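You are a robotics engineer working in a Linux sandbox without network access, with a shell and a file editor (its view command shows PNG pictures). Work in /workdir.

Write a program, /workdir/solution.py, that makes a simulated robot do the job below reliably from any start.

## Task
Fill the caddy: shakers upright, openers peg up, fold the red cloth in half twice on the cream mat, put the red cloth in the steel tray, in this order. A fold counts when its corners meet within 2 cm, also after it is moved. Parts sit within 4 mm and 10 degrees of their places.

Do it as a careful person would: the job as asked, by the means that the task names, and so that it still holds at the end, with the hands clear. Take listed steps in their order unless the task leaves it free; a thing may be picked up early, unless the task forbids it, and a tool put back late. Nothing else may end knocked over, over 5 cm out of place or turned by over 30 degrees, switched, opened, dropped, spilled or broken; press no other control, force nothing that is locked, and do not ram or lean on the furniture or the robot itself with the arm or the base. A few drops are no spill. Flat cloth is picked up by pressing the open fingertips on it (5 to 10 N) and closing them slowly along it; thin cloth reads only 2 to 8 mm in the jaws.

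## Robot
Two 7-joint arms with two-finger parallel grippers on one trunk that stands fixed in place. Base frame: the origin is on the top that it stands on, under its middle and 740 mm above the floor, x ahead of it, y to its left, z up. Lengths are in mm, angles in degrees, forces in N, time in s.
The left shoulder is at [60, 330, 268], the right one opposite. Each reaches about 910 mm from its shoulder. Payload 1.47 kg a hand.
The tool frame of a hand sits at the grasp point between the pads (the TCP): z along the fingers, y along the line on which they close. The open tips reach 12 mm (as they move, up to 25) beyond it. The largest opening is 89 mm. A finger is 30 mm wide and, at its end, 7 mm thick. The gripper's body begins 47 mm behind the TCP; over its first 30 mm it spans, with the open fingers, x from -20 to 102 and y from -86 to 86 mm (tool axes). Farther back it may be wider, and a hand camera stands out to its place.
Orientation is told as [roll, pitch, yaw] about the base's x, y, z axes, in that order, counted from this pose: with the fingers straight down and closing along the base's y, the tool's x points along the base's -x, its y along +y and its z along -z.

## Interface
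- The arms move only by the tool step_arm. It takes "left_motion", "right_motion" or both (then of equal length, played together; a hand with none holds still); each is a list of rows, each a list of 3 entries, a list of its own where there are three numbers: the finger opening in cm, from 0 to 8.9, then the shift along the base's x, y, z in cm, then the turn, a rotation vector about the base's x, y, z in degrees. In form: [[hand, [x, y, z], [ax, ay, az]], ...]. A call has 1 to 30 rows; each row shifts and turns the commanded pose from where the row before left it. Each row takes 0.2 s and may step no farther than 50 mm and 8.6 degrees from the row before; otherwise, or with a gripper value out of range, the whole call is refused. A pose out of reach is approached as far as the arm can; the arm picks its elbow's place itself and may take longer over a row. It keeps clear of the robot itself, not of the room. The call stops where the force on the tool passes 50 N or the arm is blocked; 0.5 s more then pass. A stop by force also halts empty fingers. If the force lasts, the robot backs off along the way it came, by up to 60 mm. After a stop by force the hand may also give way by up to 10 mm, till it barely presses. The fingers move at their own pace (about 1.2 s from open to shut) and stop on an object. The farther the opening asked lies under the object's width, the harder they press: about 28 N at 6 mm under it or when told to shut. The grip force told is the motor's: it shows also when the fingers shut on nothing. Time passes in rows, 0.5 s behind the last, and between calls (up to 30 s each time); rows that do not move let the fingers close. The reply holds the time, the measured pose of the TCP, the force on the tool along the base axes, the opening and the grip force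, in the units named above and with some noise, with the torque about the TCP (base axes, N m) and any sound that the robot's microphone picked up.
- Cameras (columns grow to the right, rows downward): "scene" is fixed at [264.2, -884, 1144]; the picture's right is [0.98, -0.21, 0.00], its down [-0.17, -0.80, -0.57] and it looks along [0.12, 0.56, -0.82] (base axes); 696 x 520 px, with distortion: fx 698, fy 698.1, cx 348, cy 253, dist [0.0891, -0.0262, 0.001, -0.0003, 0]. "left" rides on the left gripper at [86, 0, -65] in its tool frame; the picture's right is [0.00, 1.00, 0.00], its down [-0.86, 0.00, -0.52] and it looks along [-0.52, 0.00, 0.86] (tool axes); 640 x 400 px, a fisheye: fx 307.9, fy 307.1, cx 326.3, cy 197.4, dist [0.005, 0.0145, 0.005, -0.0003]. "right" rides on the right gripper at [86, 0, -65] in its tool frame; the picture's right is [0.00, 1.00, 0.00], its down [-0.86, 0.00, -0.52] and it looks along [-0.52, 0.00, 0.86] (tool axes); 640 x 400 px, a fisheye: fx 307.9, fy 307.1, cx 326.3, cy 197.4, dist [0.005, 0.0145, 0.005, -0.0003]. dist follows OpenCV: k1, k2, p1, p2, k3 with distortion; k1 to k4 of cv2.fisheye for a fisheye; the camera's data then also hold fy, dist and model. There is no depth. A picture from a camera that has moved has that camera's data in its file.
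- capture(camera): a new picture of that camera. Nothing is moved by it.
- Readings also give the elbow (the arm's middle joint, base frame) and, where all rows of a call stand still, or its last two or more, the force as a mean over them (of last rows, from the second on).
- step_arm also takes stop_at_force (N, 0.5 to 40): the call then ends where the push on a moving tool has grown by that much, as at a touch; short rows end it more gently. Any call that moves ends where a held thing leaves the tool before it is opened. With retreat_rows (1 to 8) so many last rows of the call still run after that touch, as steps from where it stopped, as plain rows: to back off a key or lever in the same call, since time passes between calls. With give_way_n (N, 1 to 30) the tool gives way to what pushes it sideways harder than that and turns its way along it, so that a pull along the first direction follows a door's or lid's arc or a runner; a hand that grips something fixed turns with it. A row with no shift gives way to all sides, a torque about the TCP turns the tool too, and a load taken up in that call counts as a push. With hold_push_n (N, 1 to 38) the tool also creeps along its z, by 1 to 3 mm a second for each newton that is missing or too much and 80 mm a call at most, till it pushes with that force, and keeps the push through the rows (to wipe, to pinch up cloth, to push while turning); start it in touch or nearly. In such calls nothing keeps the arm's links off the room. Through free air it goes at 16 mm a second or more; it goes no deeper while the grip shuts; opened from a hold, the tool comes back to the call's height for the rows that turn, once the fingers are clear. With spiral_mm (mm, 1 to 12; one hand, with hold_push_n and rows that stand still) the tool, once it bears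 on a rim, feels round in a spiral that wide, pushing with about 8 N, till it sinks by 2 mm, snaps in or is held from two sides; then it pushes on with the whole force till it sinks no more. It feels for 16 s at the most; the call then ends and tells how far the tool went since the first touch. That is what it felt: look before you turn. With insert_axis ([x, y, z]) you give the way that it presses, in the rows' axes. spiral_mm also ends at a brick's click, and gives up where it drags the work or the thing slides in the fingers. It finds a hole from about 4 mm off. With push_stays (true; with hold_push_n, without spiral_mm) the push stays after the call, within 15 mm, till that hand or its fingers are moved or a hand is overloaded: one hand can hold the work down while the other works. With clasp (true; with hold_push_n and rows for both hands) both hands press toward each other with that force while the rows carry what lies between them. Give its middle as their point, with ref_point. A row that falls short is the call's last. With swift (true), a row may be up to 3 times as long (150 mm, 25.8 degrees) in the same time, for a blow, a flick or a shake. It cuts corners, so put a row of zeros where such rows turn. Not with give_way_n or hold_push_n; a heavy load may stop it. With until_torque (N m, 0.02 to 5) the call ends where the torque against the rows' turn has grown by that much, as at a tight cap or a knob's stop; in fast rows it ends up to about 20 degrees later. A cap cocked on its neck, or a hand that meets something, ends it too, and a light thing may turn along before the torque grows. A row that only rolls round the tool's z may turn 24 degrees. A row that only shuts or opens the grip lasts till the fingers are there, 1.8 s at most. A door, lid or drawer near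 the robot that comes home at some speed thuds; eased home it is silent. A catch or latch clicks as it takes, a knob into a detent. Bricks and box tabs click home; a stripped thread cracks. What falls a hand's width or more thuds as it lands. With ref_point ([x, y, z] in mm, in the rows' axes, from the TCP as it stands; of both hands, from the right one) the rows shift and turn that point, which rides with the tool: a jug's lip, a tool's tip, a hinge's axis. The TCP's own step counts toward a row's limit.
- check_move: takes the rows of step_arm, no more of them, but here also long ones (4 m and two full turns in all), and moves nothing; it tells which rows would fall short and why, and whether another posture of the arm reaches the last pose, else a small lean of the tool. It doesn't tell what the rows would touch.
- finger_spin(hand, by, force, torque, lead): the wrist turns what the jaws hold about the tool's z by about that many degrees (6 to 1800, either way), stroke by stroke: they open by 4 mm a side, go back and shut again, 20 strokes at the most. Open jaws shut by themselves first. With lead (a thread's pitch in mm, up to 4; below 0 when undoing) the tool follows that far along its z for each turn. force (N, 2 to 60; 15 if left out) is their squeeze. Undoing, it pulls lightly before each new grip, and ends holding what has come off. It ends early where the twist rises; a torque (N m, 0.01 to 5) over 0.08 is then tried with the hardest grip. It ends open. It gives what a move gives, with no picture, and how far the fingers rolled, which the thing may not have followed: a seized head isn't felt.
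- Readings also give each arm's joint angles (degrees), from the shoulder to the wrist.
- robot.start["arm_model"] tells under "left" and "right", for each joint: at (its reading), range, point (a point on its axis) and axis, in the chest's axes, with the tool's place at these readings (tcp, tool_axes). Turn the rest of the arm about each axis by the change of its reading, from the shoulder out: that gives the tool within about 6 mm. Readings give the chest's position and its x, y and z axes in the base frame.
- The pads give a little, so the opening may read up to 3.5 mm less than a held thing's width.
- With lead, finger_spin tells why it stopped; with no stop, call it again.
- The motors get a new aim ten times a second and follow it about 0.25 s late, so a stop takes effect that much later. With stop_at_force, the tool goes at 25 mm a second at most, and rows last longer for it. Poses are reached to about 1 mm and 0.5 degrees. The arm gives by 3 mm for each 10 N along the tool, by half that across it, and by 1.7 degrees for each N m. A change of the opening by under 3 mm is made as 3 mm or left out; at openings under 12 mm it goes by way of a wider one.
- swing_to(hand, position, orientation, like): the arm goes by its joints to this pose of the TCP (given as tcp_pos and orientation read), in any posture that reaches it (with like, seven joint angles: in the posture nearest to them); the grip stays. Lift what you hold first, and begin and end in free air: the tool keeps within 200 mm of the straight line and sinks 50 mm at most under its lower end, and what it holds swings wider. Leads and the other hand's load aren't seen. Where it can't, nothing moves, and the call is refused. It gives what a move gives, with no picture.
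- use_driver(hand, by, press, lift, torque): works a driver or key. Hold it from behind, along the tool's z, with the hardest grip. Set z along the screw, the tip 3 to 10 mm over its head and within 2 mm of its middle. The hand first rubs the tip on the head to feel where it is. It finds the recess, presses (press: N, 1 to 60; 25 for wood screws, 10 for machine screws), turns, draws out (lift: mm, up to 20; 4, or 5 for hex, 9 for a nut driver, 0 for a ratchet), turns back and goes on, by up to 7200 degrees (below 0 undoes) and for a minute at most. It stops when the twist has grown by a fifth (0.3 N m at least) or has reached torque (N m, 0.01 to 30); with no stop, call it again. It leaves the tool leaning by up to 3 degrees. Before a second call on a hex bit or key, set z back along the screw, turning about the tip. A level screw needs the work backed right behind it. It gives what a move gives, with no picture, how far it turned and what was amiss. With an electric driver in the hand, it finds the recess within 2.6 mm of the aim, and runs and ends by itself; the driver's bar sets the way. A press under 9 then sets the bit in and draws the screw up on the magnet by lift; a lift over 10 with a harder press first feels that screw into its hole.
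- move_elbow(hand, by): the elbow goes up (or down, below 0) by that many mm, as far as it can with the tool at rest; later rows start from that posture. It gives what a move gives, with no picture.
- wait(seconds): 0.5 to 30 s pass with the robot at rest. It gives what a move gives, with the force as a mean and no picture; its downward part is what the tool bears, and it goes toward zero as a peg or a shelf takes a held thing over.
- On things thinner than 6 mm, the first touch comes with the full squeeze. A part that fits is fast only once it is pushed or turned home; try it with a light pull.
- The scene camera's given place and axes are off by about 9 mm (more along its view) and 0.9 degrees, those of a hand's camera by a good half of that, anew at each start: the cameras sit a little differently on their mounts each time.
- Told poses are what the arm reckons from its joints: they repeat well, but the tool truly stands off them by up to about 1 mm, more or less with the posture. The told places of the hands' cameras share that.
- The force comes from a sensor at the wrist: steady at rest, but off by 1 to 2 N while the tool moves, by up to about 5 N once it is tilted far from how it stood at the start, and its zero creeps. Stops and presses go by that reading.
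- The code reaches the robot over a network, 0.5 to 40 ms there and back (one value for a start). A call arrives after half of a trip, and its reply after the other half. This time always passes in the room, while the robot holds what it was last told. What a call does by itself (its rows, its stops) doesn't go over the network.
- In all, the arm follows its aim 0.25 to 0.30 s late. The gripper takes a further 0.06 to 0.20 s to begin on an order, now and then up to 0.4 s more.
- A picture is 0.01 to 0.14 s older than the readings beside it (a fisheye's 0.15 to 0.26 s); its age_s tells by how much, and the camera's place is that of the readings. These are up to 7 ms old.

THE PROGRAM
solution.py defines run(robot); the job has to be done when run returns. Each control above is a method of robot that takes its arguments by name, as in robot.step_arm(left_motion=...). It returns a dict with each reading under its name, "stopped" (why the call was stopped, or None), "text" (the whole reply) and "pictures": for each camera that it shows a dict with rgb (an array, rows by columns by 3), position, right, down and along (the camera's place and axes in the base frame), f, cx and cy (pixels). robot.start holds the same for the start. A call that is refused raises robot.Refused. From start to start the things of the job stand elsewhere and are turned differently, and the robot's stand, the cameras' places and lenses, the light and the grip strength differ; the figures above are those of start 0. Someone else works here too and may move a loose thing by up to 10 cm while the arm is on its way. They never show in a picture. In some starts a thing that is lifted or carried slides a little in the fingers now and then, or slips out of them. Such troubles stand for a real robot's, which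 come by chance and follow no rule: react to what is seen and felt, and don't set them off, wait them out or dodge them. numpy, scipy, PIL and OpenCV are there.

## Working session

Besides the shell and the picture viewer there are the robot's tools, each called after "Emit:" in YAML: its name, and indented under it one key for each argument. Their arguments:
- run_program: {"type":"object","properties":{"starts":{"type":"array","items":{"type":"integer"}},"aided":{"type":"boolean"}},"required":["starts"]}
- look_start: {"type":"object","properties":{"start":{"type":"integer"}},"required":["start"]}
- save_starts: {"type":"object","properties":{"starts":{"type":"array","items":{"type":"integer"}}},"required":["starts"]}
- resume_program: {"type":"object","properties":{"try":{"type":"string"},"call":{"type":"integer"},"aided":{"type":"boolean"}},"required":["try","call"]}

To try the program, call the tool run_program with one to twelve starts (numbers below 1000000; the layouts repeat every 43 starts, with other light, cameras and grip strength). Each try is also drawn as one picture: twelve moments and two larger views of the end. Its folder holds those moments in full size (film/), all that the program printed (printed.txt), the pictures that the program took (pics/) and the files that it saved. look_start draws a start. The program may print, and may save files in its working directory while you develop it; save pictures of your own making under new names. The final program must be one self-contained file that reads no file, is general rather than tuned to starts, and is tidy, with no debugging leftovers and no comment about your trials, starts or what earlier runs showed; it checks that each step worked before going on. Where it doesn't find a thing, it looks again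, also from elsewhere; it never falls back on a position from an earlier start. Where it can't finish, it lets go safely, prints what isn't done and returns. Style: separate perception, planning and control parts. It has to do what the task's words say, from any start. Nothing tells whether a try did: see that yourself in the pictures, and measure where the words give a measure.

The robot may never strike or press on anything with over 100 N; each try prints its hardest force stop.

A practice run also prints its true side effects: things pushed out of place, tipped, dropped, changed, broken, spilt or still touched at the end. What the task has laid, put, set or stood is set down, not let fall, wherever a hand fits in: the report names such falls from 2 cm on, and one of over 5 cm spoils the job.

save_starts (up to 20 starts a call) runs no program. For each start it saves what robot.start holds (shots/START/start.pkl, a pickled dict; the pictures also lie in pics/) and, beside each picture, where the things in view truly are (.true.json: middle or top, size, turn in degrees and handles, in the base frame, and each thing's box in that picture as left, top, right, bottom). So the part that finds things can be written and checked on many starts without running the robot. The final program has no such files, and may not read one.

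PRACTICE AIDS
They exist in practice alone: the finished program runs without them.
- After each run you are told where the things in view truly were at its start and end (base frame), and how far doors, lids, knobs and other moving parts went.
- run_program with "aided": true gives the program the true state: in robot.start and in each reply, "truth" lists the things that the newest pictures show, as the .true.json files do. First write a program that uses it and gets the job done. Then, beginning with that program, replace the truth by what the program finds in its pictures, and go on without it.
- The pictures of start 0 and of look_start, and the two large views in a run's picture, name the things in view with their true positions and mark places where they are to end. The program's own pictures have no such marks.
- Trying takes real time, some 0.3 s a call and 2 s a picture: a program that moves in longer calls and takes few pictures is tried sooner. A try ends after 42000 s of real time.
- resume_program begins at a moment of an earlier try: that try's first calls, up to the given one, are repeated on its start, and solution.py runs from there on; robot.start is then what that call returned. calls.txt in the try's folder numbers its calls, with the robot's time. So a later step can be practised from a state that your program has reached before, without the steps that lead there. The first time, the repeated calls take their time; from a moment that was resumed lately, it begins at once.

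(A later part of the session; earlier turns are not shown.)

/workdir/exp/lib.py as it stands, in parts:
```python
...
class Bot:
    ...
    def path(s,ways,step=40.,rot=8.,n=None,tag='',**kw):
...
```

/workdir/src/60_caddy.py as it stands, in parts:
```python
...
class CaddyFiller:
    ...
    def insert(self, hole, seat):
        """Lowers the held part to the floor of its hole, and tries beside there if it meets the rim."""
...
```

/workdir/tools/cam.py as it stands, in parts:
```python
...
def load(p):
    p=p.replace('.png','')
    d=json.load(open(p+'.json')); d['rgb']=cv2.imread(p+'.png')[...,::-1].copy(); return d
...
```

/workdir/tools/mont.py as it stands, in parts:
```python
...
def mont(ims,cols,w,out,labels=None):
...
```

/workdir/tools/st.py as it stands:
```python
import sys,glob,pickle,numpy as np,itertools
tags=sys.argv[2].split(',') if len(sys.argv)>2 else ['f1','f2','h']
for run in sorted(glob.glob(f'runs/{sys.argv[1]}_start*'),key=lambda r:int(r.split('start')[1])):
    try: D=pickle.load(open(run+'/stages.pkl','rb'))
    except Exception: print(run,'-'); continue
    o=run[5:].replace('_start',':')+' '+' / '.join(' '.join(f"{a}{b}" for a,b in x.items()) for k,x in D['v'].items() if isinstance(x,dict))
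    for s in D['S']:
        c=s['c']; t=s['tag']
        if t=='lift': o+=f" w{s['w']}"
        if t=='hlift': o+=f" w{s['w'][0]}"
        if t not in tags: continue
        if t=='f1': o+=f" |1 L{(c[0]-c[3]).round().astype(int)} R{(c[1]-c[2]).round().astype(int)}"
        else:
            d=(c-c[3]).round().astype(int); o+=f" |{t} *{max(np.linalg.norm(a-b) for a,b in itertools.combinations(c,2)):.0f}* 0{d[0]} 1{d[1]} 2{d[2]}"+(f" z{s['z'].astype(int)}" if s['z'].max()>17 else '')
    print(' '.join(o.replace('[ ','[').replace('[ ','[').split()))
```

Emit:
run_program:
  starts: [0,1,3,8,11,15,16,30,31,32,33,37]
  aided: true

```text
start 0: the program ran to its end; ended at 106 s after 55 calls; force stops 0; side effects: none; picture: runs/015_start0/film.png
truly, at the start (base frame, mm): stall caddy middle [351.0, -336.0, 16.0], turned 4.0 degrees; salt shaker middle [154.0, -274.0, 37.0], turned -149.0 degrees; peg opener middle [370.0, -247.0, 9.0], turned -87.0 degrees; mint shaker middle [161.0, -161.0, 37.0], turned 70.0 degrees; peg opener middle [403.0, -177.0, 9.0], turned -82.0 degrees; spice shaker middle [289.0, -251.0, 37.0], turned -92.0 degrees; red cloth middle [421.0, 21.0, 5.0], its own corners [[228.0, 172.0, 5.0], [223.0, -110.0, 6.0], [605.0, -123.0, 5.0], [611.0, 159.0, 5.0]], 100% lying open; cream mat top [429.0, 30.0, 4.0], turned -90.0 degrees; tray top [640.0, -266.0, 4.0], turned -3.0 degrees; steel tray middle [640.0, -266.0, 10.0], turned -3.0 degrees
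truly, at the end (base frame, mm): stall caddy middle [351.0, -336.0, 16.0], turned 4.0 degrees; salt shaker middle [154.0, -274.0, 37.0], turned -149.0 degrees; peg opener middle [370.0, -247.0, 9.0], turned -87.0 degrees; mint shaker middle [161.0, -161.0, 37.0], turned 70.0 degrees; peg opener middle [403.0, -177.0, 9.0], turned -82.0 degrees; spice shaker middle [289.0, -251.0, 37.0], turned -92.0 degrees; red cloth middle [661.0, -262.0, 9.0], its own corners [[612.0, -160.0, 24.0], [613.0, -164.0, 23.0], [618.0, -174.0, 20.0], [619.0, -163.0, 18.0]], 27% lying open; cream mat top [429.0, 30.0, 4.0], turned -90.0 degrees; tray top [640.0, -266.0, 4.0], turned -3.0 degrees; steel tray middle [640.0, -266.0, 10.0], turned -3.0 degrees
Done 106.1

start 1: the program ran to its end; ended at 98 s after 50 calls; force stops 0; side effects: none; picture: runs/015_start1/film.png
truly, at the start (base frame, mm): stall caddy middle [322.0, -334.0, 16.0], turned -3.0 degrees; salt shaker middle [288.0, -253.0, 37.0], turned -118.0 degrees; peg opener middle [238.0, -163.0, 9.0], turned -92.0 degrees; mint shaker middle [418.0, -244.0, 37.0], turned 16.0 degrees; peg opener middle [349.0, -166.0, 9.0], turned -93.0 degrees; spice shaker middle [129.0, -212.0, 37.0], turned -145.0 degrees; red cloth middle [430.0, 30.0, 5.0], its own corners [[235.0, 179.0, 5.0], [233.0, -104.0, 6.0], [616.0, -113.0, 5.0], [619.0, 170.0, 5.0]], 100% lying open; cream mat top [429.0, 30.0, 4.0], turned -90.0 degrees; tray top [629.0, -257.0, 4.0], turned 0.0 degrees; steel tray middle [629.0, -257.0, 10.0], turned 0.0 degrees
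truly, at the end (base frame, mm): stall caddy middle [322.0, -334.0, 16.0], turned -3.0 degrees; salt shaker middle [288.0, -253.0, 37.0], turned -118.0 degrees; peg opener middle [238.0, -163.0, 9.0], turned -92.0 degrees; mint shaker middle [418.0, -244.0, 37.0], turned 16.0 degrees; peg opener middle [349.0, -166.0, 9.0], turned -93.0 degrees; spice shaker middle [129.0, -212.0, 37.0], turned -145.0 degrees; red cloth middle [653.0, -240.0, 9.0], its own corners [[599.0, -144.0, 38.0], [599.0, -154.0, 34.0], [594.0, -168.0, 33.0], [606.0, -147.0, 31.0]], 27% lying open; cream mat top [429.0, 30.0, 4.0], turned -90.0 degrees; tray top [629.0, -257.0, 4.0], turned 0.0 degrees; steel tray middle [629.0, -257.0, 10.0], turned 0.0 degrees
Done 97.5

start 3: the program ran to its end; ended at 98 s after 54 calls; force stops 0; side effects: none; picture: runs/015_start3/film.png
truly, at the start (base frame, mm): stall caddy middle [332.0, -344.0, 16.0], turned 3.0 degrees; salt shaker middle [126.0, -203.0, 37.0], turned -54.0 degrees; peg opener middle [261.0, -190.0, 9.0], turned -82.0 degrees; mint shaker middle [296.0, -244.0, 37.0], turned -131.0 degrees; peg opener middle [383.0, -172.0, 9.0], turned -97.0 degrees; spice shaker middle [426.0, -235.0, 37.0], turned -107.0 degrees; red cloth middle [430.0, 30.0, 5.0], its own corners [[235.0, 179.0, 5.0], [233.0, -104.0, 6.0], [616.0, -113.0, 5.0], [619.0, 170.0, 5.0]], 100% lying open; cream mat top [429.0, 30.0, 4.0], turned -90.0 degrees; tray top [629.0, -257.0, 4.0], turned 0.0 degrees; steel tray middle [629.0, -257.0, 10.0], turned 0.0 degrees
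truly, at the end (base frame, mm): stall caddy middle [332.0, -344.0, 16.0], turned 3.0 degrees; salt shaker middle [126.0, -203.0, 37.0], turned -54.0 degrees; peg opener middle [261.0, -190.0, 9.0], turned -82.0 degrees; mint shaker middle [296.0, -244.0, 37.0], turned -131.0 degrees; peg opener middle [383.0, -172.0, 9.0], turned -97.0 degrees; spice shaker middle [426.0, -235.0, 37.0], turned -107.0 degrees; red cloth middle [636.0, -246.0, 10.0], its own corners [[563.0, -154.0, 25.0], [577.0, -157.0, 23.0], [579.0, -176.0, 17.0], [570.0, -156.0, 19.0]], 27% lying open; cream mat top [429.0, 30.0, 4.0], turned -90.0 degrees; tray top [629.0, -257.0, 4.0], turned 0.0 degrees; steel tray middle [629.0, -257.0, 10.0], turned 0.0 degrees
Done 98.3

start 8: the program ran to its end; ended at 111 s after 55 calls; force stops 0; side effects: none; picture: runs/015_start8/film.png
truly, at the start (base frame, mm): stall caddy middle [325.0, -348.0, 16.0], turned 0.0 degrees; salt shaker middle [176.0, -164.0, 37.0], turned -62.0 degrees; peg opener middle [325.0, -231.0, 9.0], turned -115.0 degrees; mint shaker middle [242.0, -257.0, 37.0], turned -93.0 degrees; peg opener middle [389.0, -169.0, 9.0], turned -86.0 degrees; spice shaker middle [445.0, -232.0, 37.0], turned 64.0 degrees; red cloth middle [430.0, 30.0, 5.0], its own corners [[235.0, 179.0, 5.0], [233.0, -104.0, 6.0], [616.0, -113.0, 5.0], [619.0, 170.0, 5.0]], 100% lying open; cream mat top [429.0, 30.0, 4.0], turned -90.0 degrees; tray top [644.0, -270.0, 4.0], turned -3.0 degrees; steel tray middle [644.0, -270.0, 10.0], turned -3.0 degrees
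truly, at the end (base frame, mm): stall caddy middle [325.0, -348.0, 16.0], turned 0.0 degrees; salt shaker middle [176.0, -164.0, 37.0], turned -62.0 degrees; peg opener middle [325.0, -231.0, 9.0], turned -115.0 degrees; mint shaker middle [242.0, -257.0, 37.0], turned -93.0 degrees; peg opener middle [389.0, -169.0, 9.0], turned -86.0 degrees; spice shaker middle [445.0, -232.0, 37.0], turned 64.0 degrees; red cloth middle [656.0, -277.0, 11.0], its own corners [[574.0, -184.0, 7.0], [590.0, -193.0, 14.0], [592.0, -205.0, 17.0], [581.0, -188.0, 5.0]], 26% lying open; cream mat top [429.0, 30.0, 4.0], turned -90.0 degrees; tray top [644.0, -270.0, 4.0], turned -3.0 degrees; steel tray middle [644.0, -270.0, 10.0], turned -3.0 degrees
Done 111.0

start 11: the program ran to its end; ended at 100 s after 54 calls; force stops 0; side effects: none; picture: runs/015_start11/film.png
truly, at the start (base frame, mm): stall caddy middle [346.0, -347.0, 16.0], turned -1.0 degrees; salt shaker middle [112.0, -132.0, 37.0], turned 43.0 degrees; peg opener middle [216.0, -171.0, 9.0], turned -84.0 degrees; mint shaker middle [353.0, -216.0, 37.0], turned -93.0 degrees; peg opener middle [436.0, -174.0, 9.0], turned -84.0 degrees; spice shaker middle [263.0, -236.0, 37.0], turned -41.0 degrees; red cloth middle [420.0, 36.0, 5.0], its own corners [[220.0, 178.0, 5.0], [228.0, -104.0, 6.0], [611.0, -100.0, 5.0], [603.0, 182.0, 5.0]], 100% lying open; cream mat top [429.0, 30.0, 4.0], turned -90.0 degrees; tray top [632.0, -269.0, 4.0], turned -1.0 degrees; steel tray middle [632.0, -269.0, 10.0], turned -1.0 degrees
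truly, at the end (base frame, mm): stall caddy middle [346.0, -347.0, 16.0], turned -1.0 degrees; salt shaker middle [112.0, -132.0, 37.0], turned 43.0 degrees; peg opener middle [216.0, -171.0, 9.0], turned -84.0 degrees; mint shaker middle [353.0, -216.0, 37.0], turned -93.0 degrees; peg opener middle [436.0, -174.0, 9.0], turned -84.0 degrees; spice shaker middle [263.0, -236.0, 37.0], turned -41.0 degrees; red cloth middle [648.0, -256.0, 9.0], its own corners [[593.0, -162.0, 35.0], [601.0, -165.0, 33.0], [604.0, -176.0, 23.0], [597.0, -163.0, 30.0]], 27% lying open; cream mat top [429.0, 30.0, 4.0], turned -90.0 degrees; tray top [632.0, -269.0, 4.0], turned -1.0 degrees; steel tray middle [632.0, -269.0, 10.0], turned -1.0 degrees
Done 99.5

start 15: the program ran to its end; ended at 110 s after 55 calls; force stops 0; side effects: none; picture: runs/015_start15/film.png
truly, at the start (base frame, mm): stall caddy middle [318.0, -345.0, 16.0], turned -2.0 degrees; salt shaker middle [153.0, -249.0, 37.0], turned 119.0 degrees; peg opener middle [291.0, -239.0, 9.0], turned -66.0 degrees; mint shaker middle [165.0, -134.0, 37.0], turned -78.0 degrees; peg opener middle [376.0, -167.0, 9.0], turned -87.0 degrees; spice shaker middle [403.0, -232.0, 37.0], turned -115.0 degrees; red cloth middle [423.0, 33.0, 5.0], its own corners [[221.0, 172.0, 5.0], [233.0, -110.0, 6.0], [616.0, -100.0, 5.0], [604.0, 182.0, 5.0]], 100% lying open; cream mat top [429.0, 30.0, 4.0], turned -90.0 degrees; tray top [637.0, -264.0, 4.0], turned -1.0 degrees; steel tray middle [637.0, -264.0, 10.0], turned -1.0 degrees
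truly, at the end (base frame, mm): stall caddy middle [318.0, -345.0, 16.0], turned -2.0 degrees; salt shaker middle [153.0, -249.0, 37.0], turned 119.0 degrees; peg opener middle [291.0, -239.0, 9.0], turned -66.0 degrees; mint shaker middle [165.0, -134.0, 37.0], turned -78.0 degrees; peg opener middle [376.0, -167.0, 9.0], turned -87.0 degrees; spice shaker middle [403.0, -232.0, 37.0], turned -115.0 degrees; red cloth middle [656.0, -266.0, 9.0], its own corners [[615.0, -162.0, 20.0], [566.0, -184.0, 11.0], [568.0, -199.0, 11.0], [618.0, -168.0, 6.0]], 29% lying open; cream mat top [429.0, 30.0, 4.0], turned -90.0 degrees; tray top [637.0, -264.0, 4.0], turned -1.0 degrees; steel tray middle [637.0, -264.0, 10.0], turned -1.0 degrees
Done 109.8

start 16: the program ran to its end; ended at 106 s after 51 calls; force stops 0; side effects: none; picture: runs/015_start16/film.png
truly, at the start (base frame, mm): stall caddy middle [334.0, -333.0, 16.0], turned 5.0 degrees; salt shaker middle [247.0, -253.0, 37.0], turned 14.0 degrees; peg opener middle [212.0, -174.0, 9.0], turned -118.0 degrees; mint shaker middle [82.0, -167.0, 37.0], turned -36.0 degrees; peg opener middle [406.0, -193.0, 9.0], turned -89.0 degrees; spice shaker middle [326.0, -237.0, 37.0], turned -90.0 degrees; red cloth middle [446.0, 32.0, 5.0], its own corners [[251.0, 180.0, 5.0], [250.0, -103.0, 6.0], [633.0, -110.0, 5.0], [634.0, 173.0, 5.0]], 100% lying open; cream mat top [429.0, 30.0, 4.0], turned -90.0 degrees; tray top [633.0, -263.0, 4.0], turned 1.0 degrees; steel tray middle [633.0, -263.0, 10.0], turned 1.0 degrees
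truly, at the end (base frame, mm): stall caddy middle [334.0, -333.0, 16.0], turned 5.0 degrees; salt shaker middle [247.0, -253.0, 37.0], turned 14.0 degrees; peg opener middle [212.0, -174.0, 9.0], turned -118.0 degrees; mint shaker middle [82.0, -167.0, 37.0], turned -36.0 degrees; peg opener middle [406.0, -193.0, 9.0], turned -89.0 degrees; spice shaker middle [326.0, -237.0, 37.0], turned -90.0 degrees; red cloth middle [653.0, -248.0, 9.0], its own corners [[597.0, -156.0, 37.0], [602.0, -159.0, 35.0], [601.0, -169.0, 25.0], [603.0, -157.0, 31.0]], 27% lying open; cream mat top [429.0, 30.0, 4.0], turned -90.0 degrees; tray top [633.0, -263.0, 4.0], turned 1.0 degrees; steel tray middle [633.0, -263.0, 10.0], turned 1.0 degrees
Done 105.7

start 30: the program ran to its end; ended at 103 s after 55 calls; force stops 0; side effects: none; picture: runs/015_start30/film.png
truly, at the start (base frame, mm): stall caddy middle [347.0, -318.0, 16.0], turned 1.0 degrees; salt shaker middle [154.0, -177.0, 37.0], turned 41.0 degrees; peg opener middle [273.0, -243.0, 9.0], turned -86.0 degrees; mint shaker middle [180.0, -328.0, 37.0], turned -4.0 degrees; peg opener middle [345.0, -197.0, 9.0], turned -91.0 degrees; spice shaker middle [444.0, -235.0, 37.0], turned -106.0 degrees; red cloth middle [417.0, 32.0, 5.0], its own corners [[223.0, 182.0, 5.0], [219.0, -100.0, 6.0], [602.0, -112.0, 5.0], [606.0, 171.0, 5.0]], 100% lying open; cream mat top [429.0, 30.0, 4.0], turned -90.0 degrees; tray top [629.0, -267.0, 4.0], turned -1.0 degrees; steel tray middle [629.0, -267.0, 10.0], turned -1.0 degrees
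truly, at the end (base frame, mm): stall caddy middle [347.0, -318.0, 16.0], turned 1.0 degrees; salt shaker middle [154.0, -177.0, 37.0], turned 41.0 degrees; peg opener middle [273.0, -243.0, 9.0], turned -86.0 degrees; mint shaker middle [180.0, -328.0, 37.0], turned -4.0 degrees; peg opener middle [345.0, -197.0, 9.0], turned -91.0 degrees; spice shaker middle [444.0, -235.0, 37.0], turned -106.0 degrees; red cloth middle [631.0, -281.0, 8.0], its own corners [[541.0, -198.0, 7.0], [556.0, -199.0, 18.0], [562.0, -209.0, 20.0], [550.0, -203.0, 5.0]], 28% lying open; cream mat top [429.0, 30.0, 4.0], turned -90.0 degrees; tray top [629.0, -267.0, 4.0], turned -1.0 degrees; steel tray middle [629.0, -267.0, 10.0], turned -1.0 degrees
Done 103.1

start 31: the program ran to its end; ended at 108 s after 52 calls; force stops 0; side effects: none; picture: runs/015_start31/film.png
truly, at the start (base frame, mm): stall caddy middle [339.0, -325.0, 16.0], turned 0.0 degrees; salt shaker middle [258.0, -244.0, 37.0], turned -84.0 degrees; peg opener middle [343.0, -259.0, 9.0], turned -91.0 degrees; mint shaker middle [158.0, -207.0, 37.0], turned -11.0 degrees; peg opener middle [386.0, -171.0, 9.0], turned -84.0 degrees; spice shaker middle [436.0, -231.0, 37.0], turned -78.0 degrees; red cloth middle [414.0, 28.0, 5.0], its own corners [[219.0, 176.0, 5.0], [218.0, -107.0, 6.0], [601.0, -114.0, 5.0], [602.0, 169.0, 5.0]], 100% lying open; cream mat top [429.0, 30.0, 4.0], turned -90.0 degrees; tray top [629.0, -266.0, 4.0], turned -3.0 degrees; steel tray middle [629.0, -266.0, 10.0], turned -3.0 degrees
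truly, at the end (base frame, mm): stall caddy middle [339.0, -325.0, 16.0], turned 0.0 degrees; salt shaker middle [258.0, -244.0, 37.0], turned -84.0 degrees; peg opener middle [343.0, -259.0, 9.0], turned -91.0 degrees; mint shaker middle [158.0, -207.0, 37.0], turned -11.0 degrees; peg opener middle [386.0, -171.0, 9.0], turned -84.0 degrees; spice shaker middle [436.0, -231.0, 37.0], turned -78.0 degrees; red cloth middle [641.0, -263.0, 10.0], its own corners [[579.0, -162.0, 20.0], [585.0, -173.0, 14.0], [573.0, -194.0, 12.0], [585.0, -163.0, 10.0]], 27% lying open; cream mat top [429.0, 30.0, 4.0], turned -90.0 degrees; tray top [629.0, -266.0, 4.0], turned -3.0 degrees; steel tray middle [629.0, -266.0, 10.0], turned -3.0 degrees
Done 107.8

start 32: the program ran to its end; ended at 113 s after 54 calls; force stops 0; side effects: none; picture: runs/015_start32/film.png
truly, at the start (base frame, mm): stall caddy middle [339.0, -337.0, 16.0], turned -2.0 degrees; salt shaker middle [76.0, -196.0, 37.0], turned 177.0 degrees; peg opener middle [242.0, -204.0, 9.0], turned -100.0 degrees; mint shaker middle [328.0, -227.0, 37.0], turned 170.0 degrees; peg opener middle [426.0, -171.0, 9.0], turned -81.0 degrees; spice shaker middle [422.0, -253.0, 37.0], turned -102.0 degrees; red cloth middle [431.0, 23.0, 5.0], its own corners [[235.0, 169.0, 5.0], [236.0, -113.0, 6.0], [619.0, -117.0, 5.0], [618.0, 165.0, 5.0]], 100% lying open; cream mat top [429.0, 30.0, 4.0], turned -90.0 degrees; tray top [641.0, -258.0, 4.0], turned 3.0 degrees; steel tray middle [641.0, -258.0, 10.0], turned 3.0 degrees
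truly, at the end (base frame, mm): stall caddy middle [339.0, -337.0, 16.0], turned -2.0 degrees; salt shaker middle [76.0, -196.0, 37.0], turned 177.0 degrees; peg opener middle [242.0, -204.0, 9.0], turned -100.0 degrees; mint shaker middle [328.0, -227.0, 37.0], turned 170.0 degrees; peg opener middle [426.0, -171.0, 9.0], turned -81.0 degrees; spice shaker middle [422.0, -253.0, 37.0], turned -102.0 degrees; red cloth middle [651.0, -274.0, 11.0], its own corners [[552.0, -205.0, 7.0], [568.0, -205.0, 17.0], [571.0, -215.0, 19.0], [559.0, -207.0, 5.0]], 25% lying open; cream mat top [429.0, 30.0, 4.0], turned -90.0 degrees; tray top [642.0, -259.0, 4.0], turned 3.0 degrees; steel tray middle [642.0, -259.0, 10.0], turned 3.0 degrees
Done 112.8

start 33: the program ran to its end; ended at 99 s after 50 calls; force stops 0; side effects: none; picture: runs/015_start33/film.png
truly, at the start (base frame, mm): stall caddy middle [290.0, -341.0, 16.0], turned 3.0 degrees; salt shaker middle [191.0, -239.0, 37.0], turned -166.0 degrees; peg opener middle [236.0, -174.0, 9.0], turned -107.0 degrees; mint shaker middle [323.0, -223.0, 37.0], turned -116.0 degrees; peg opener middle [367.0, -170.0, 9.0], turned -95.0 degrees; spice shaker middle [412.0, -252.0, 37.0], turned 20.0 degrees; red cloth middle [430.0, 30.0, 5.0], its own corners [[235.0, 179.0, 5.0], [233.0, -104.0, 6.0], [616.0, -113.0, 5.0], [619.0, 170.0, 5.0]], 100% lying open; cream mat top [429.0, 30.0, 4.0], turned -90.0 degrees; tray top [630.0, -265.0, 4.0], turned 4.0 degrees; steel tray middle [630.0, -265.0, 10.0], turned 4.0 degrees
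truly, at the end (base frame, mm): stall caddy middle [290.0, -341.0, 16.0], turned 3.0 degrees; salt shaker middle [191.0, -239.0, 37.0], turned -166.0 degrees; peg opener middle [236.0, -174.0, 9.0], turned -107.0 degrees; mint shaker middle [323.0, -223.0, 37.0], turned -116.0 degrees; peg opener middle [367.0, -170.0, 9.0], turned -95.0 degrees; spice shaker middle [412.0, -252.0, 37.0], turned 20.0 degrees; red cloth middle [648.0, -255.0, 9.0], its own corners [[579.0, -165.0, 29.0], [597.0, -167.0, 23.0], [597.0, -179.0, 23.0], [583.0, -167.0, 22.0]], 27% lying open; cream mat top [429.0, 30.0, 4.0], turned -90.0 degrees; tray top [630.0, -265.0, 4.0], turned 4.0 degrees; steel tray middle [630.0, -265.0, 10.0], turned 4.0 degrees
Done 99.4

start 37: the program ran to its end; ended at 106 s after 57 calls; force stops 0; side effects: none; picture: runs/015_start37/film.png
truly, at the start (base frame, mm): stall caddy middle [310.0, -337.0, 16.0], turned 0.0 degrees; salt shaker middle [273.0, -241.0, 37.0], turned 83.0 degrees; peg opener middle [234.0, -180.0, 9.0], turned -99.0 degrees; mint shaker middle [353.0, -231.0, 37.0], turned 21.0 degrees; peg opener middle [367.0, -173.0, 9.0], turned -97.0 degrees; spice shaker middle [445.0, -250.0, 37.0], turned -160.0 degrees; red cloth middle [416.0, 29.0, 5.0], its own corners [[217.0, 172.0, 5.0], [223.0, -110.0, 6.0], [606.0, -108.0, 5.0], [600.0, 174.0, 5.0]], 100% lying open; cream mat top [429.0, 30.0, 4.0], turned -90.0 degrees; tray top [629.0, -257.0, 4.0], turned 0.0 degrees; steel tray middle [629.0, -257.0, 10.0], turned 0.0 degrees
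truly, at the end (base frame, mm): stall caddy middle [310.0, -337.0, 16.0], turned 0.0 degrees; salt shaker middle [273.0, -241.0, 37.0], turned 83.0 degrees; peg opener middle [234.0, -180.0, 9.0], turned -99.0 degrees; mint shaker middle [353.0, -231.0, 37.0], turned 21.0 degrees; peg opener middle [367.0, -173.0, 9.0], turned -97.0 degrees; spice shaker middle [445.0, -250.0, 37.0], turned -160.0 degrees; red cloth middle [647.0, -259.0, 10.0], its own corners [[573.0, -157.0, 7.0], [582.0, -175.0, 8.0], [582.0, -189.0, 11.0], [579.0, -162.0, 5.0]], 26% lying open; cream mat top [429.0, 30.0, 4.0], turned -90.0 degrees; tray top [629.0, -257.0, 4.0], turned 0.0 degrees; steel tray middle [629.0, -257.0, 10.0], turned 0.0 degrees
Done 105.7
```

```bash
cd /workdir; python3 tools/st.py 015
```

```text
015:0 press5 / atcorner a50 |1 L[-10 3] R[-2 2] w[6.8, 3.6] |f2 *20* 0[-9 4] 1[-6 -4] 2[1 -13] z[6 16 19 5] w4.0 |h *15* 0[-7 3] 1[-6 -1] 2[-1 -11] z[24 23 20 18]
015:1 il45 tilt6 / atcorner a40 |1 L[-8 2] R[-2 3] w[4.8, 3.1] |f2 *34* 0[-7 5] 1[-3 -14] 2[3 -28] z[4 23 27 3] w3.6 |h *25* 0[-7 3] 1[-7 -7] 2[-12 -21] z[38 34 33 31]
015:3 il45 tilt6 press5 / atcorner a60 |1 L[-10 3] R[-2 3] w[6.4, 2.0] |f2 *30* 0[-10 1] 1[7 -2] 2[17 -13] z[7 17 20 5] w4.4 |h *27* 0[-7 2] 1[7 -1] 2[9 -20] z[25 23 17 19]
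015:8 il8 press5 / atcross a30 op70 |1 L[-9 4] R[-3 3] w[6.4, 2.3] |f2 *22* 0[-9 4] 1[0 -1] 2[7 -11] z[7 15 19 5] w4.0 |h *28* 0[-7 4] 1[9 -5] 2[11 -17]
015:11 al31 / atcorner a50 roll0 F4 |1 L[-10 3] R[-5 2] w[6.7, 2.2] |f2 *25* 0[-9 5] 1[1 -5] 2[10 -12] z[5 25 23 4] w4.4 |h *18* 0[-4 1] 1[4 -2] 2[7 -13] z[35 33 23 30]
015:15 z12 rel16 brush45 / atcross a22 op60 |1 L[-10 3] R[-3 3] w[6.6, 3.9] |f2 *63* 0[-8 11] 1[-53 -30] 2[-45 -40] w3.1 |h *60* 0[-3 6] 1[-52 -16] 2[-50 -31] z[20 11 11 6]
015:16 lean28 / atcorner a50 |1 L[-10 3] R[-3 2] w[6.7, 3.5] |f2 *22* 0[-9 2] 1[-1 -4] 2[7 -13] z[7 16 22 5] w3.5 |h *14* 0[-6 1] 1[-1 -2] 2[-2 -12] z[37 35 25 31]
015:30 il32 tilt2 press5 F4 / atcorner a40 |1 L[-10 4] R[-5 3] w[6.8, 3.6] |f2 *28* 0[-11 1] 1[5 5] 2[17 0] z[6 20 21 5] w4.3 |h *24* 0[-9 5] 1[6 4] 2[12 -6] z[7 18 20 5]
015:31 a32 al32 F4 / atcorner a60 |1 L[-10 2] R[-3 2] w[2.6, 2.6] |f2 *35* 0[-10 3] 1[4 -9] 2[-3 -31] w5.1 |h *33* 0[-6 1] 1[0 -10] 2[-12 -31] z[20 14 12 10]
015:32 ir8 il8 lean0 / atcross a30 op70 |1 L[-8 3] R[-3 2] w[6.9, 2.3] |f2 *21* 0[-9 4] 1[1 -1] 2[7 -10] z[7 19 23 5] w3.9 |h *21* 0[-7 2] 1[9 2] 2[12 -8] z[7 17 19 5]
015:33 ir22 il55 tilt10 F4 / atcorner a50 roll0 F4 |1 L[-10 3] R[-4 2] w[6.0, 1.6] |f2 *31* 0[-9 5] 1[12 -3] 2[15 -15] z[7 18 24 5] w4.0 |h *23* 0[-4 2] 1[14 0] 2[14 -12] z[29 23 23 22]
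015:37 a33 al28 press5 F8 / atcross a22 op60 |1 L[-10 3] R[-4 2] w[2.1, 2.3] |f2 *29* 0[-10 2] 1[5 -11] 2[9 -20] w3.7 |h *33* 0[-6 5] 1[3 -13] 2[3 -27]
```

```bash
cd /workdir; python3 - <<'EOF'
import pickle,numpy as np,glob
for s in (0,3,8,30,37,16,32,11):
    D=pickle.load(open(f'runs/015_start{s}/stages.pkl','rb')); print(s,D['v']['f2'])
    for x in D['S']:
        if x['tag'] in('f1','lift','near','open','brushed','pressed','f2'): print('   ',x['tag'].ljust(8),' '.join(str(np.r_[c,z].round().astype(int).tolist()).replace(' ','') for c,z in zip(x['c'],x['z'])),'tipR',x['tips'][0].round().astype(int),'L',x['tips'][1].round().astype(int))
EOF
grep -h "hold_push_n': 5" runs/015_start0/out.txt | cut -c1-300
```

```text
0 {'press': 5}
    f1       [-10,139,6] [-15,-144,8] [-13,-146,5] [0,136,5] tipR [ 184 -135] L [191 103]
    lift     [-4,150,6] [-12,-94,28] [-7,-93,23] [7,147,5] tipR [  3 -92] L [ 156 -101]
    near     [-4,153,6] [-7,88,35] [-2,88,30] [6,150,5] tipR [ 8 89] L [161  76]
    open     [2,168,7] [12,125,47] [19,122,40] [12,164,5] tipR [ 15 121] L [168  99]
    brushed  [2,168,6] [6,161,15] [14,154,14] [12,164,5] tipR [ 17 161] L [168 138]
    pressed  [4,170,6] [7,164,7] [15,156,7] [13,165,5] tipR [ 17 163] L [169 139]
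    f2       [3,169,6] [6,161,16] [13,152,19] [12,165,5] tipR [69 79] L [173 289]
3 {'il': 45, 'tilt': 6, 'press': 5}
    f1       [-10,148,7] [-14,-135,8] [-12,-138,5] [0,145,5] tipR [ 185 -125] L [190 114]
    lift     [-9,156,7] [-8,-85,26] [-1,-84,21] [0,153,5] tipR [  6 -83] L [127 -92]
    near     [-10,159,7] [-3,95,33] [3,94,27] [-1,156,5] tipR [11 96] L [134  88]
    open     [-13,174,7] [-1,124,30] [3,116,19] [-4,171,5] tipR [ 13 126] L [134 112]
    brushed  [-19,170,7] [-2,169,14] [9,161,13] [-9,169,5] tipR [  1 169] L [141 159]
    pressed  [-17,172,7] [0,171,9] [11,162,7] [-8,171,5] tipR [  3 171] L [141 158]
    f2       [-19,171,7] [-2,168,17] [8,157,20] [-9,170,5] tipR [62 86] L [145 308]
8 {'il': 8, 'press': 5}
    f1       [-9,148,7] [-15,-135,8] [-12,-138,5] [0,144,5] tipR [ 186 -125] L [189 114]
    lift     [-10,154,7] [-11,-86,27] [-5,-85,24] [-1,151,5] tipR [  3 -83] L [167 -92]
    near     [-10,158,7] [-5,97,34] [1,96,30] [0,154,5] tipR [ 9 99] L [172  85]
    open     [-8,170,7] [2,128,43] [8,123,37] [1,166,5] tipR [  9 125] L [172 106]
    brushed  [-8,170,7] [1,164,15] [8,157,14] [1,166,5] tipR [ 11 165] L [172 146]
    pressed  [-7,171,6] [2,167,7] [9,159,7] [2,167,5] tipR [ 12 167] L [173 147]
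    f2       [-8,170,7] [1,165,15] [8,155,19] [1,166,5] tipR [63 83] L [178 297]
30 {'il': 32, 'tilt': 2, 'press': 5, 'F': 4}
    f1       [-10,150,7] [-15,-133,8] [-10,-136,5] [0,146,5] tipR [ 184 -125] L [191 115]
    lift     [-12,157,7] [-11,-83,28] [-4,-82,25] [-2,153,5] tipR [  6 -82] L [141 -89]
    near     [-15,154,7] [-7,99,34] [0,99,32] [-4,151,5] tipR [  9 100] L [145  89]
    open     [-24,155,7] [-6,119,34] [0,115,25] [-14,154,5] tipR [ 10 121] L [144 125]
    brushed  [-24,155,7] [-10,143,27] [1,133,27] [-14,154,5] tipR [  2 137] L [144 125]
    pressed  [-23,156,7] [-8,140,28] [4,132,24] [-13,155,4] tipR [  3 137] L [143 123]
    f2       [-25,155,6] [-9,159,20] [3,154,21] [-14,154,5] tipR [59 81] L [148 273]
37 {'a': 33, 'al': 28, 'press': 5, 'F': 8}
    f1       [-14,149,7] [-12,-134,8] [-8,-136,5] [-4,146,5] tipR [ 188 -119] L [187 119]
    lift     [-14,151,7] [-3,-86,37] [3,-130,5] [-5,148,5] tipR [  5 -84] L [158 -94]
    near     [-16,150,7] [-2,104,43] [57,-27,5] [-6,148,5] tipR [  6 103] L [159  98]
    open     [-19,149,7] [-2,133,24] [49,-2,20] [-10,147,5] tipR [  4 123] L [157 130]
    brushed  [-20,149,7] [-5,137,8] [0,127,11] [-10,147,5] tipR [  4 161] L [157 170]
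    pressed  [-19,150,5] [-4,138,7] [1,128,10] [-9,148,4] tipR [  5 163] L [158 170]
    f2       [-19,150,7] [-4,137,8] [0,128,11] [-9,148,5] tipR [58 79] L [158 321]
16 {'lean': 28}
    f1       [-12,150,7] [-14,-133,8] [-11,-135,5] [-2,147,5] tipR [ 185 -122] L [188 119]
    lift     [-9,160,7] [-12,-83,28] [-6,-82,23] [0,157,5] tipR [  4 -80] L [153 -88]
    near     [-10,161,7] [-7,99,36] [-1,97,30] [-1,158,5] tipR [ 9 99] L [161  90]
    open     [-12,167,7] [1,121,40] [5,117,32] [-3,164,5] tipR [ 10 122] L [161 117]
    f2       [-10,167,7] [-2,161,16] [6,152,22] [-1,165,5] tipR [62 88] L [167 278]
32 {'ir': 8, 'il': 8, 'lean': 0}
    f1       [-11,141,7] [-12,-142,8] [-9,-144,5] [-3,138,5] tipR [ 187 -129] L [189 109]
    lift     [-19,151,7] [-11,-92,27] [-6,-91,23] [-10,148,5] tipR [ -2 -90] L [168 -96]
    near     [-19,151,7] [-7,89,36] [-3,90,32] [-10,148,5] tipR [ 1 92] L [171  81]
    open     [-24,164,7] [-2,112,44] [1,110,39] [-15,160,5] tipR [ -6 120] L [164 113]
    f2       [-24,164,7] [-14,159,19] [-8,150,23] [-15,160,5] tipR [54 80] L [167 302]
11 {'al': 31}
    f1       [-16,155,7] [-10,-128,8] [-5,-130,5] [-6,152,5] tipR [ 189 -111] L [186 127]
    lift     [-24,165,7] [-9,-77,27] [-2,-76,23] [-14,162,5] tipR [  7 -74] L [160 -83]
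    near     [-23,170,7] [-11,104,35] [-5,104,31] [-13,166,5] tipR [  5 106] L [157 103]
    open     [-24,184,5] [-9,130,32] [-4,131,32] [-15,179,4] tipR [ -3 138] L [150 134]
    f2       [-24,184,5] [-14,174,25] [-5,167,23] [-15,179,4] tipR [53 99] L [147 322]
#36 [76.2] step_arm6 {'hold_push_n': 5} l p[597.5, 166.6, 34.6] o[-4.6, 0.0, 178.2] F[-0.9, -0.3, 5.4] w25.6 g0.1 j[-23, 46, 50, 102, -48, 56, 46] | r p[446.0, 190.5, 35.2] o[5.0, 0.0, -2.0] F[-0.9, -1.0, 5.4] w24.9 g0.8 j[58, 45, -6, 86, 10, 46, -132] (34s)
```

```bash
cd /workdir; python3 - <<'EOF'
import sys,glob,cv2; sys.path.insert(0,'tools'); from mont import mont
ims=[];lab=[]
for s in (0,8,16,32):
    f=[x for x in sorted(glob.glob(f'runs/015_start{s}/pics/*.png')) if '000_' not in x]
    ims+=[cv2.imread(f[2])[130:400,140:520],cv2.imread(f[3])[130:400,140:520],cv2.imread(f[-4])[0:270,140:520],cv2.imread(f[-1])[0:270,140:520]]; lab+=[f'{s} left near','right near','f2','h']
mont(ims,4,380,'view/m.png',lab)
EOF
```

```text
(no output)
```

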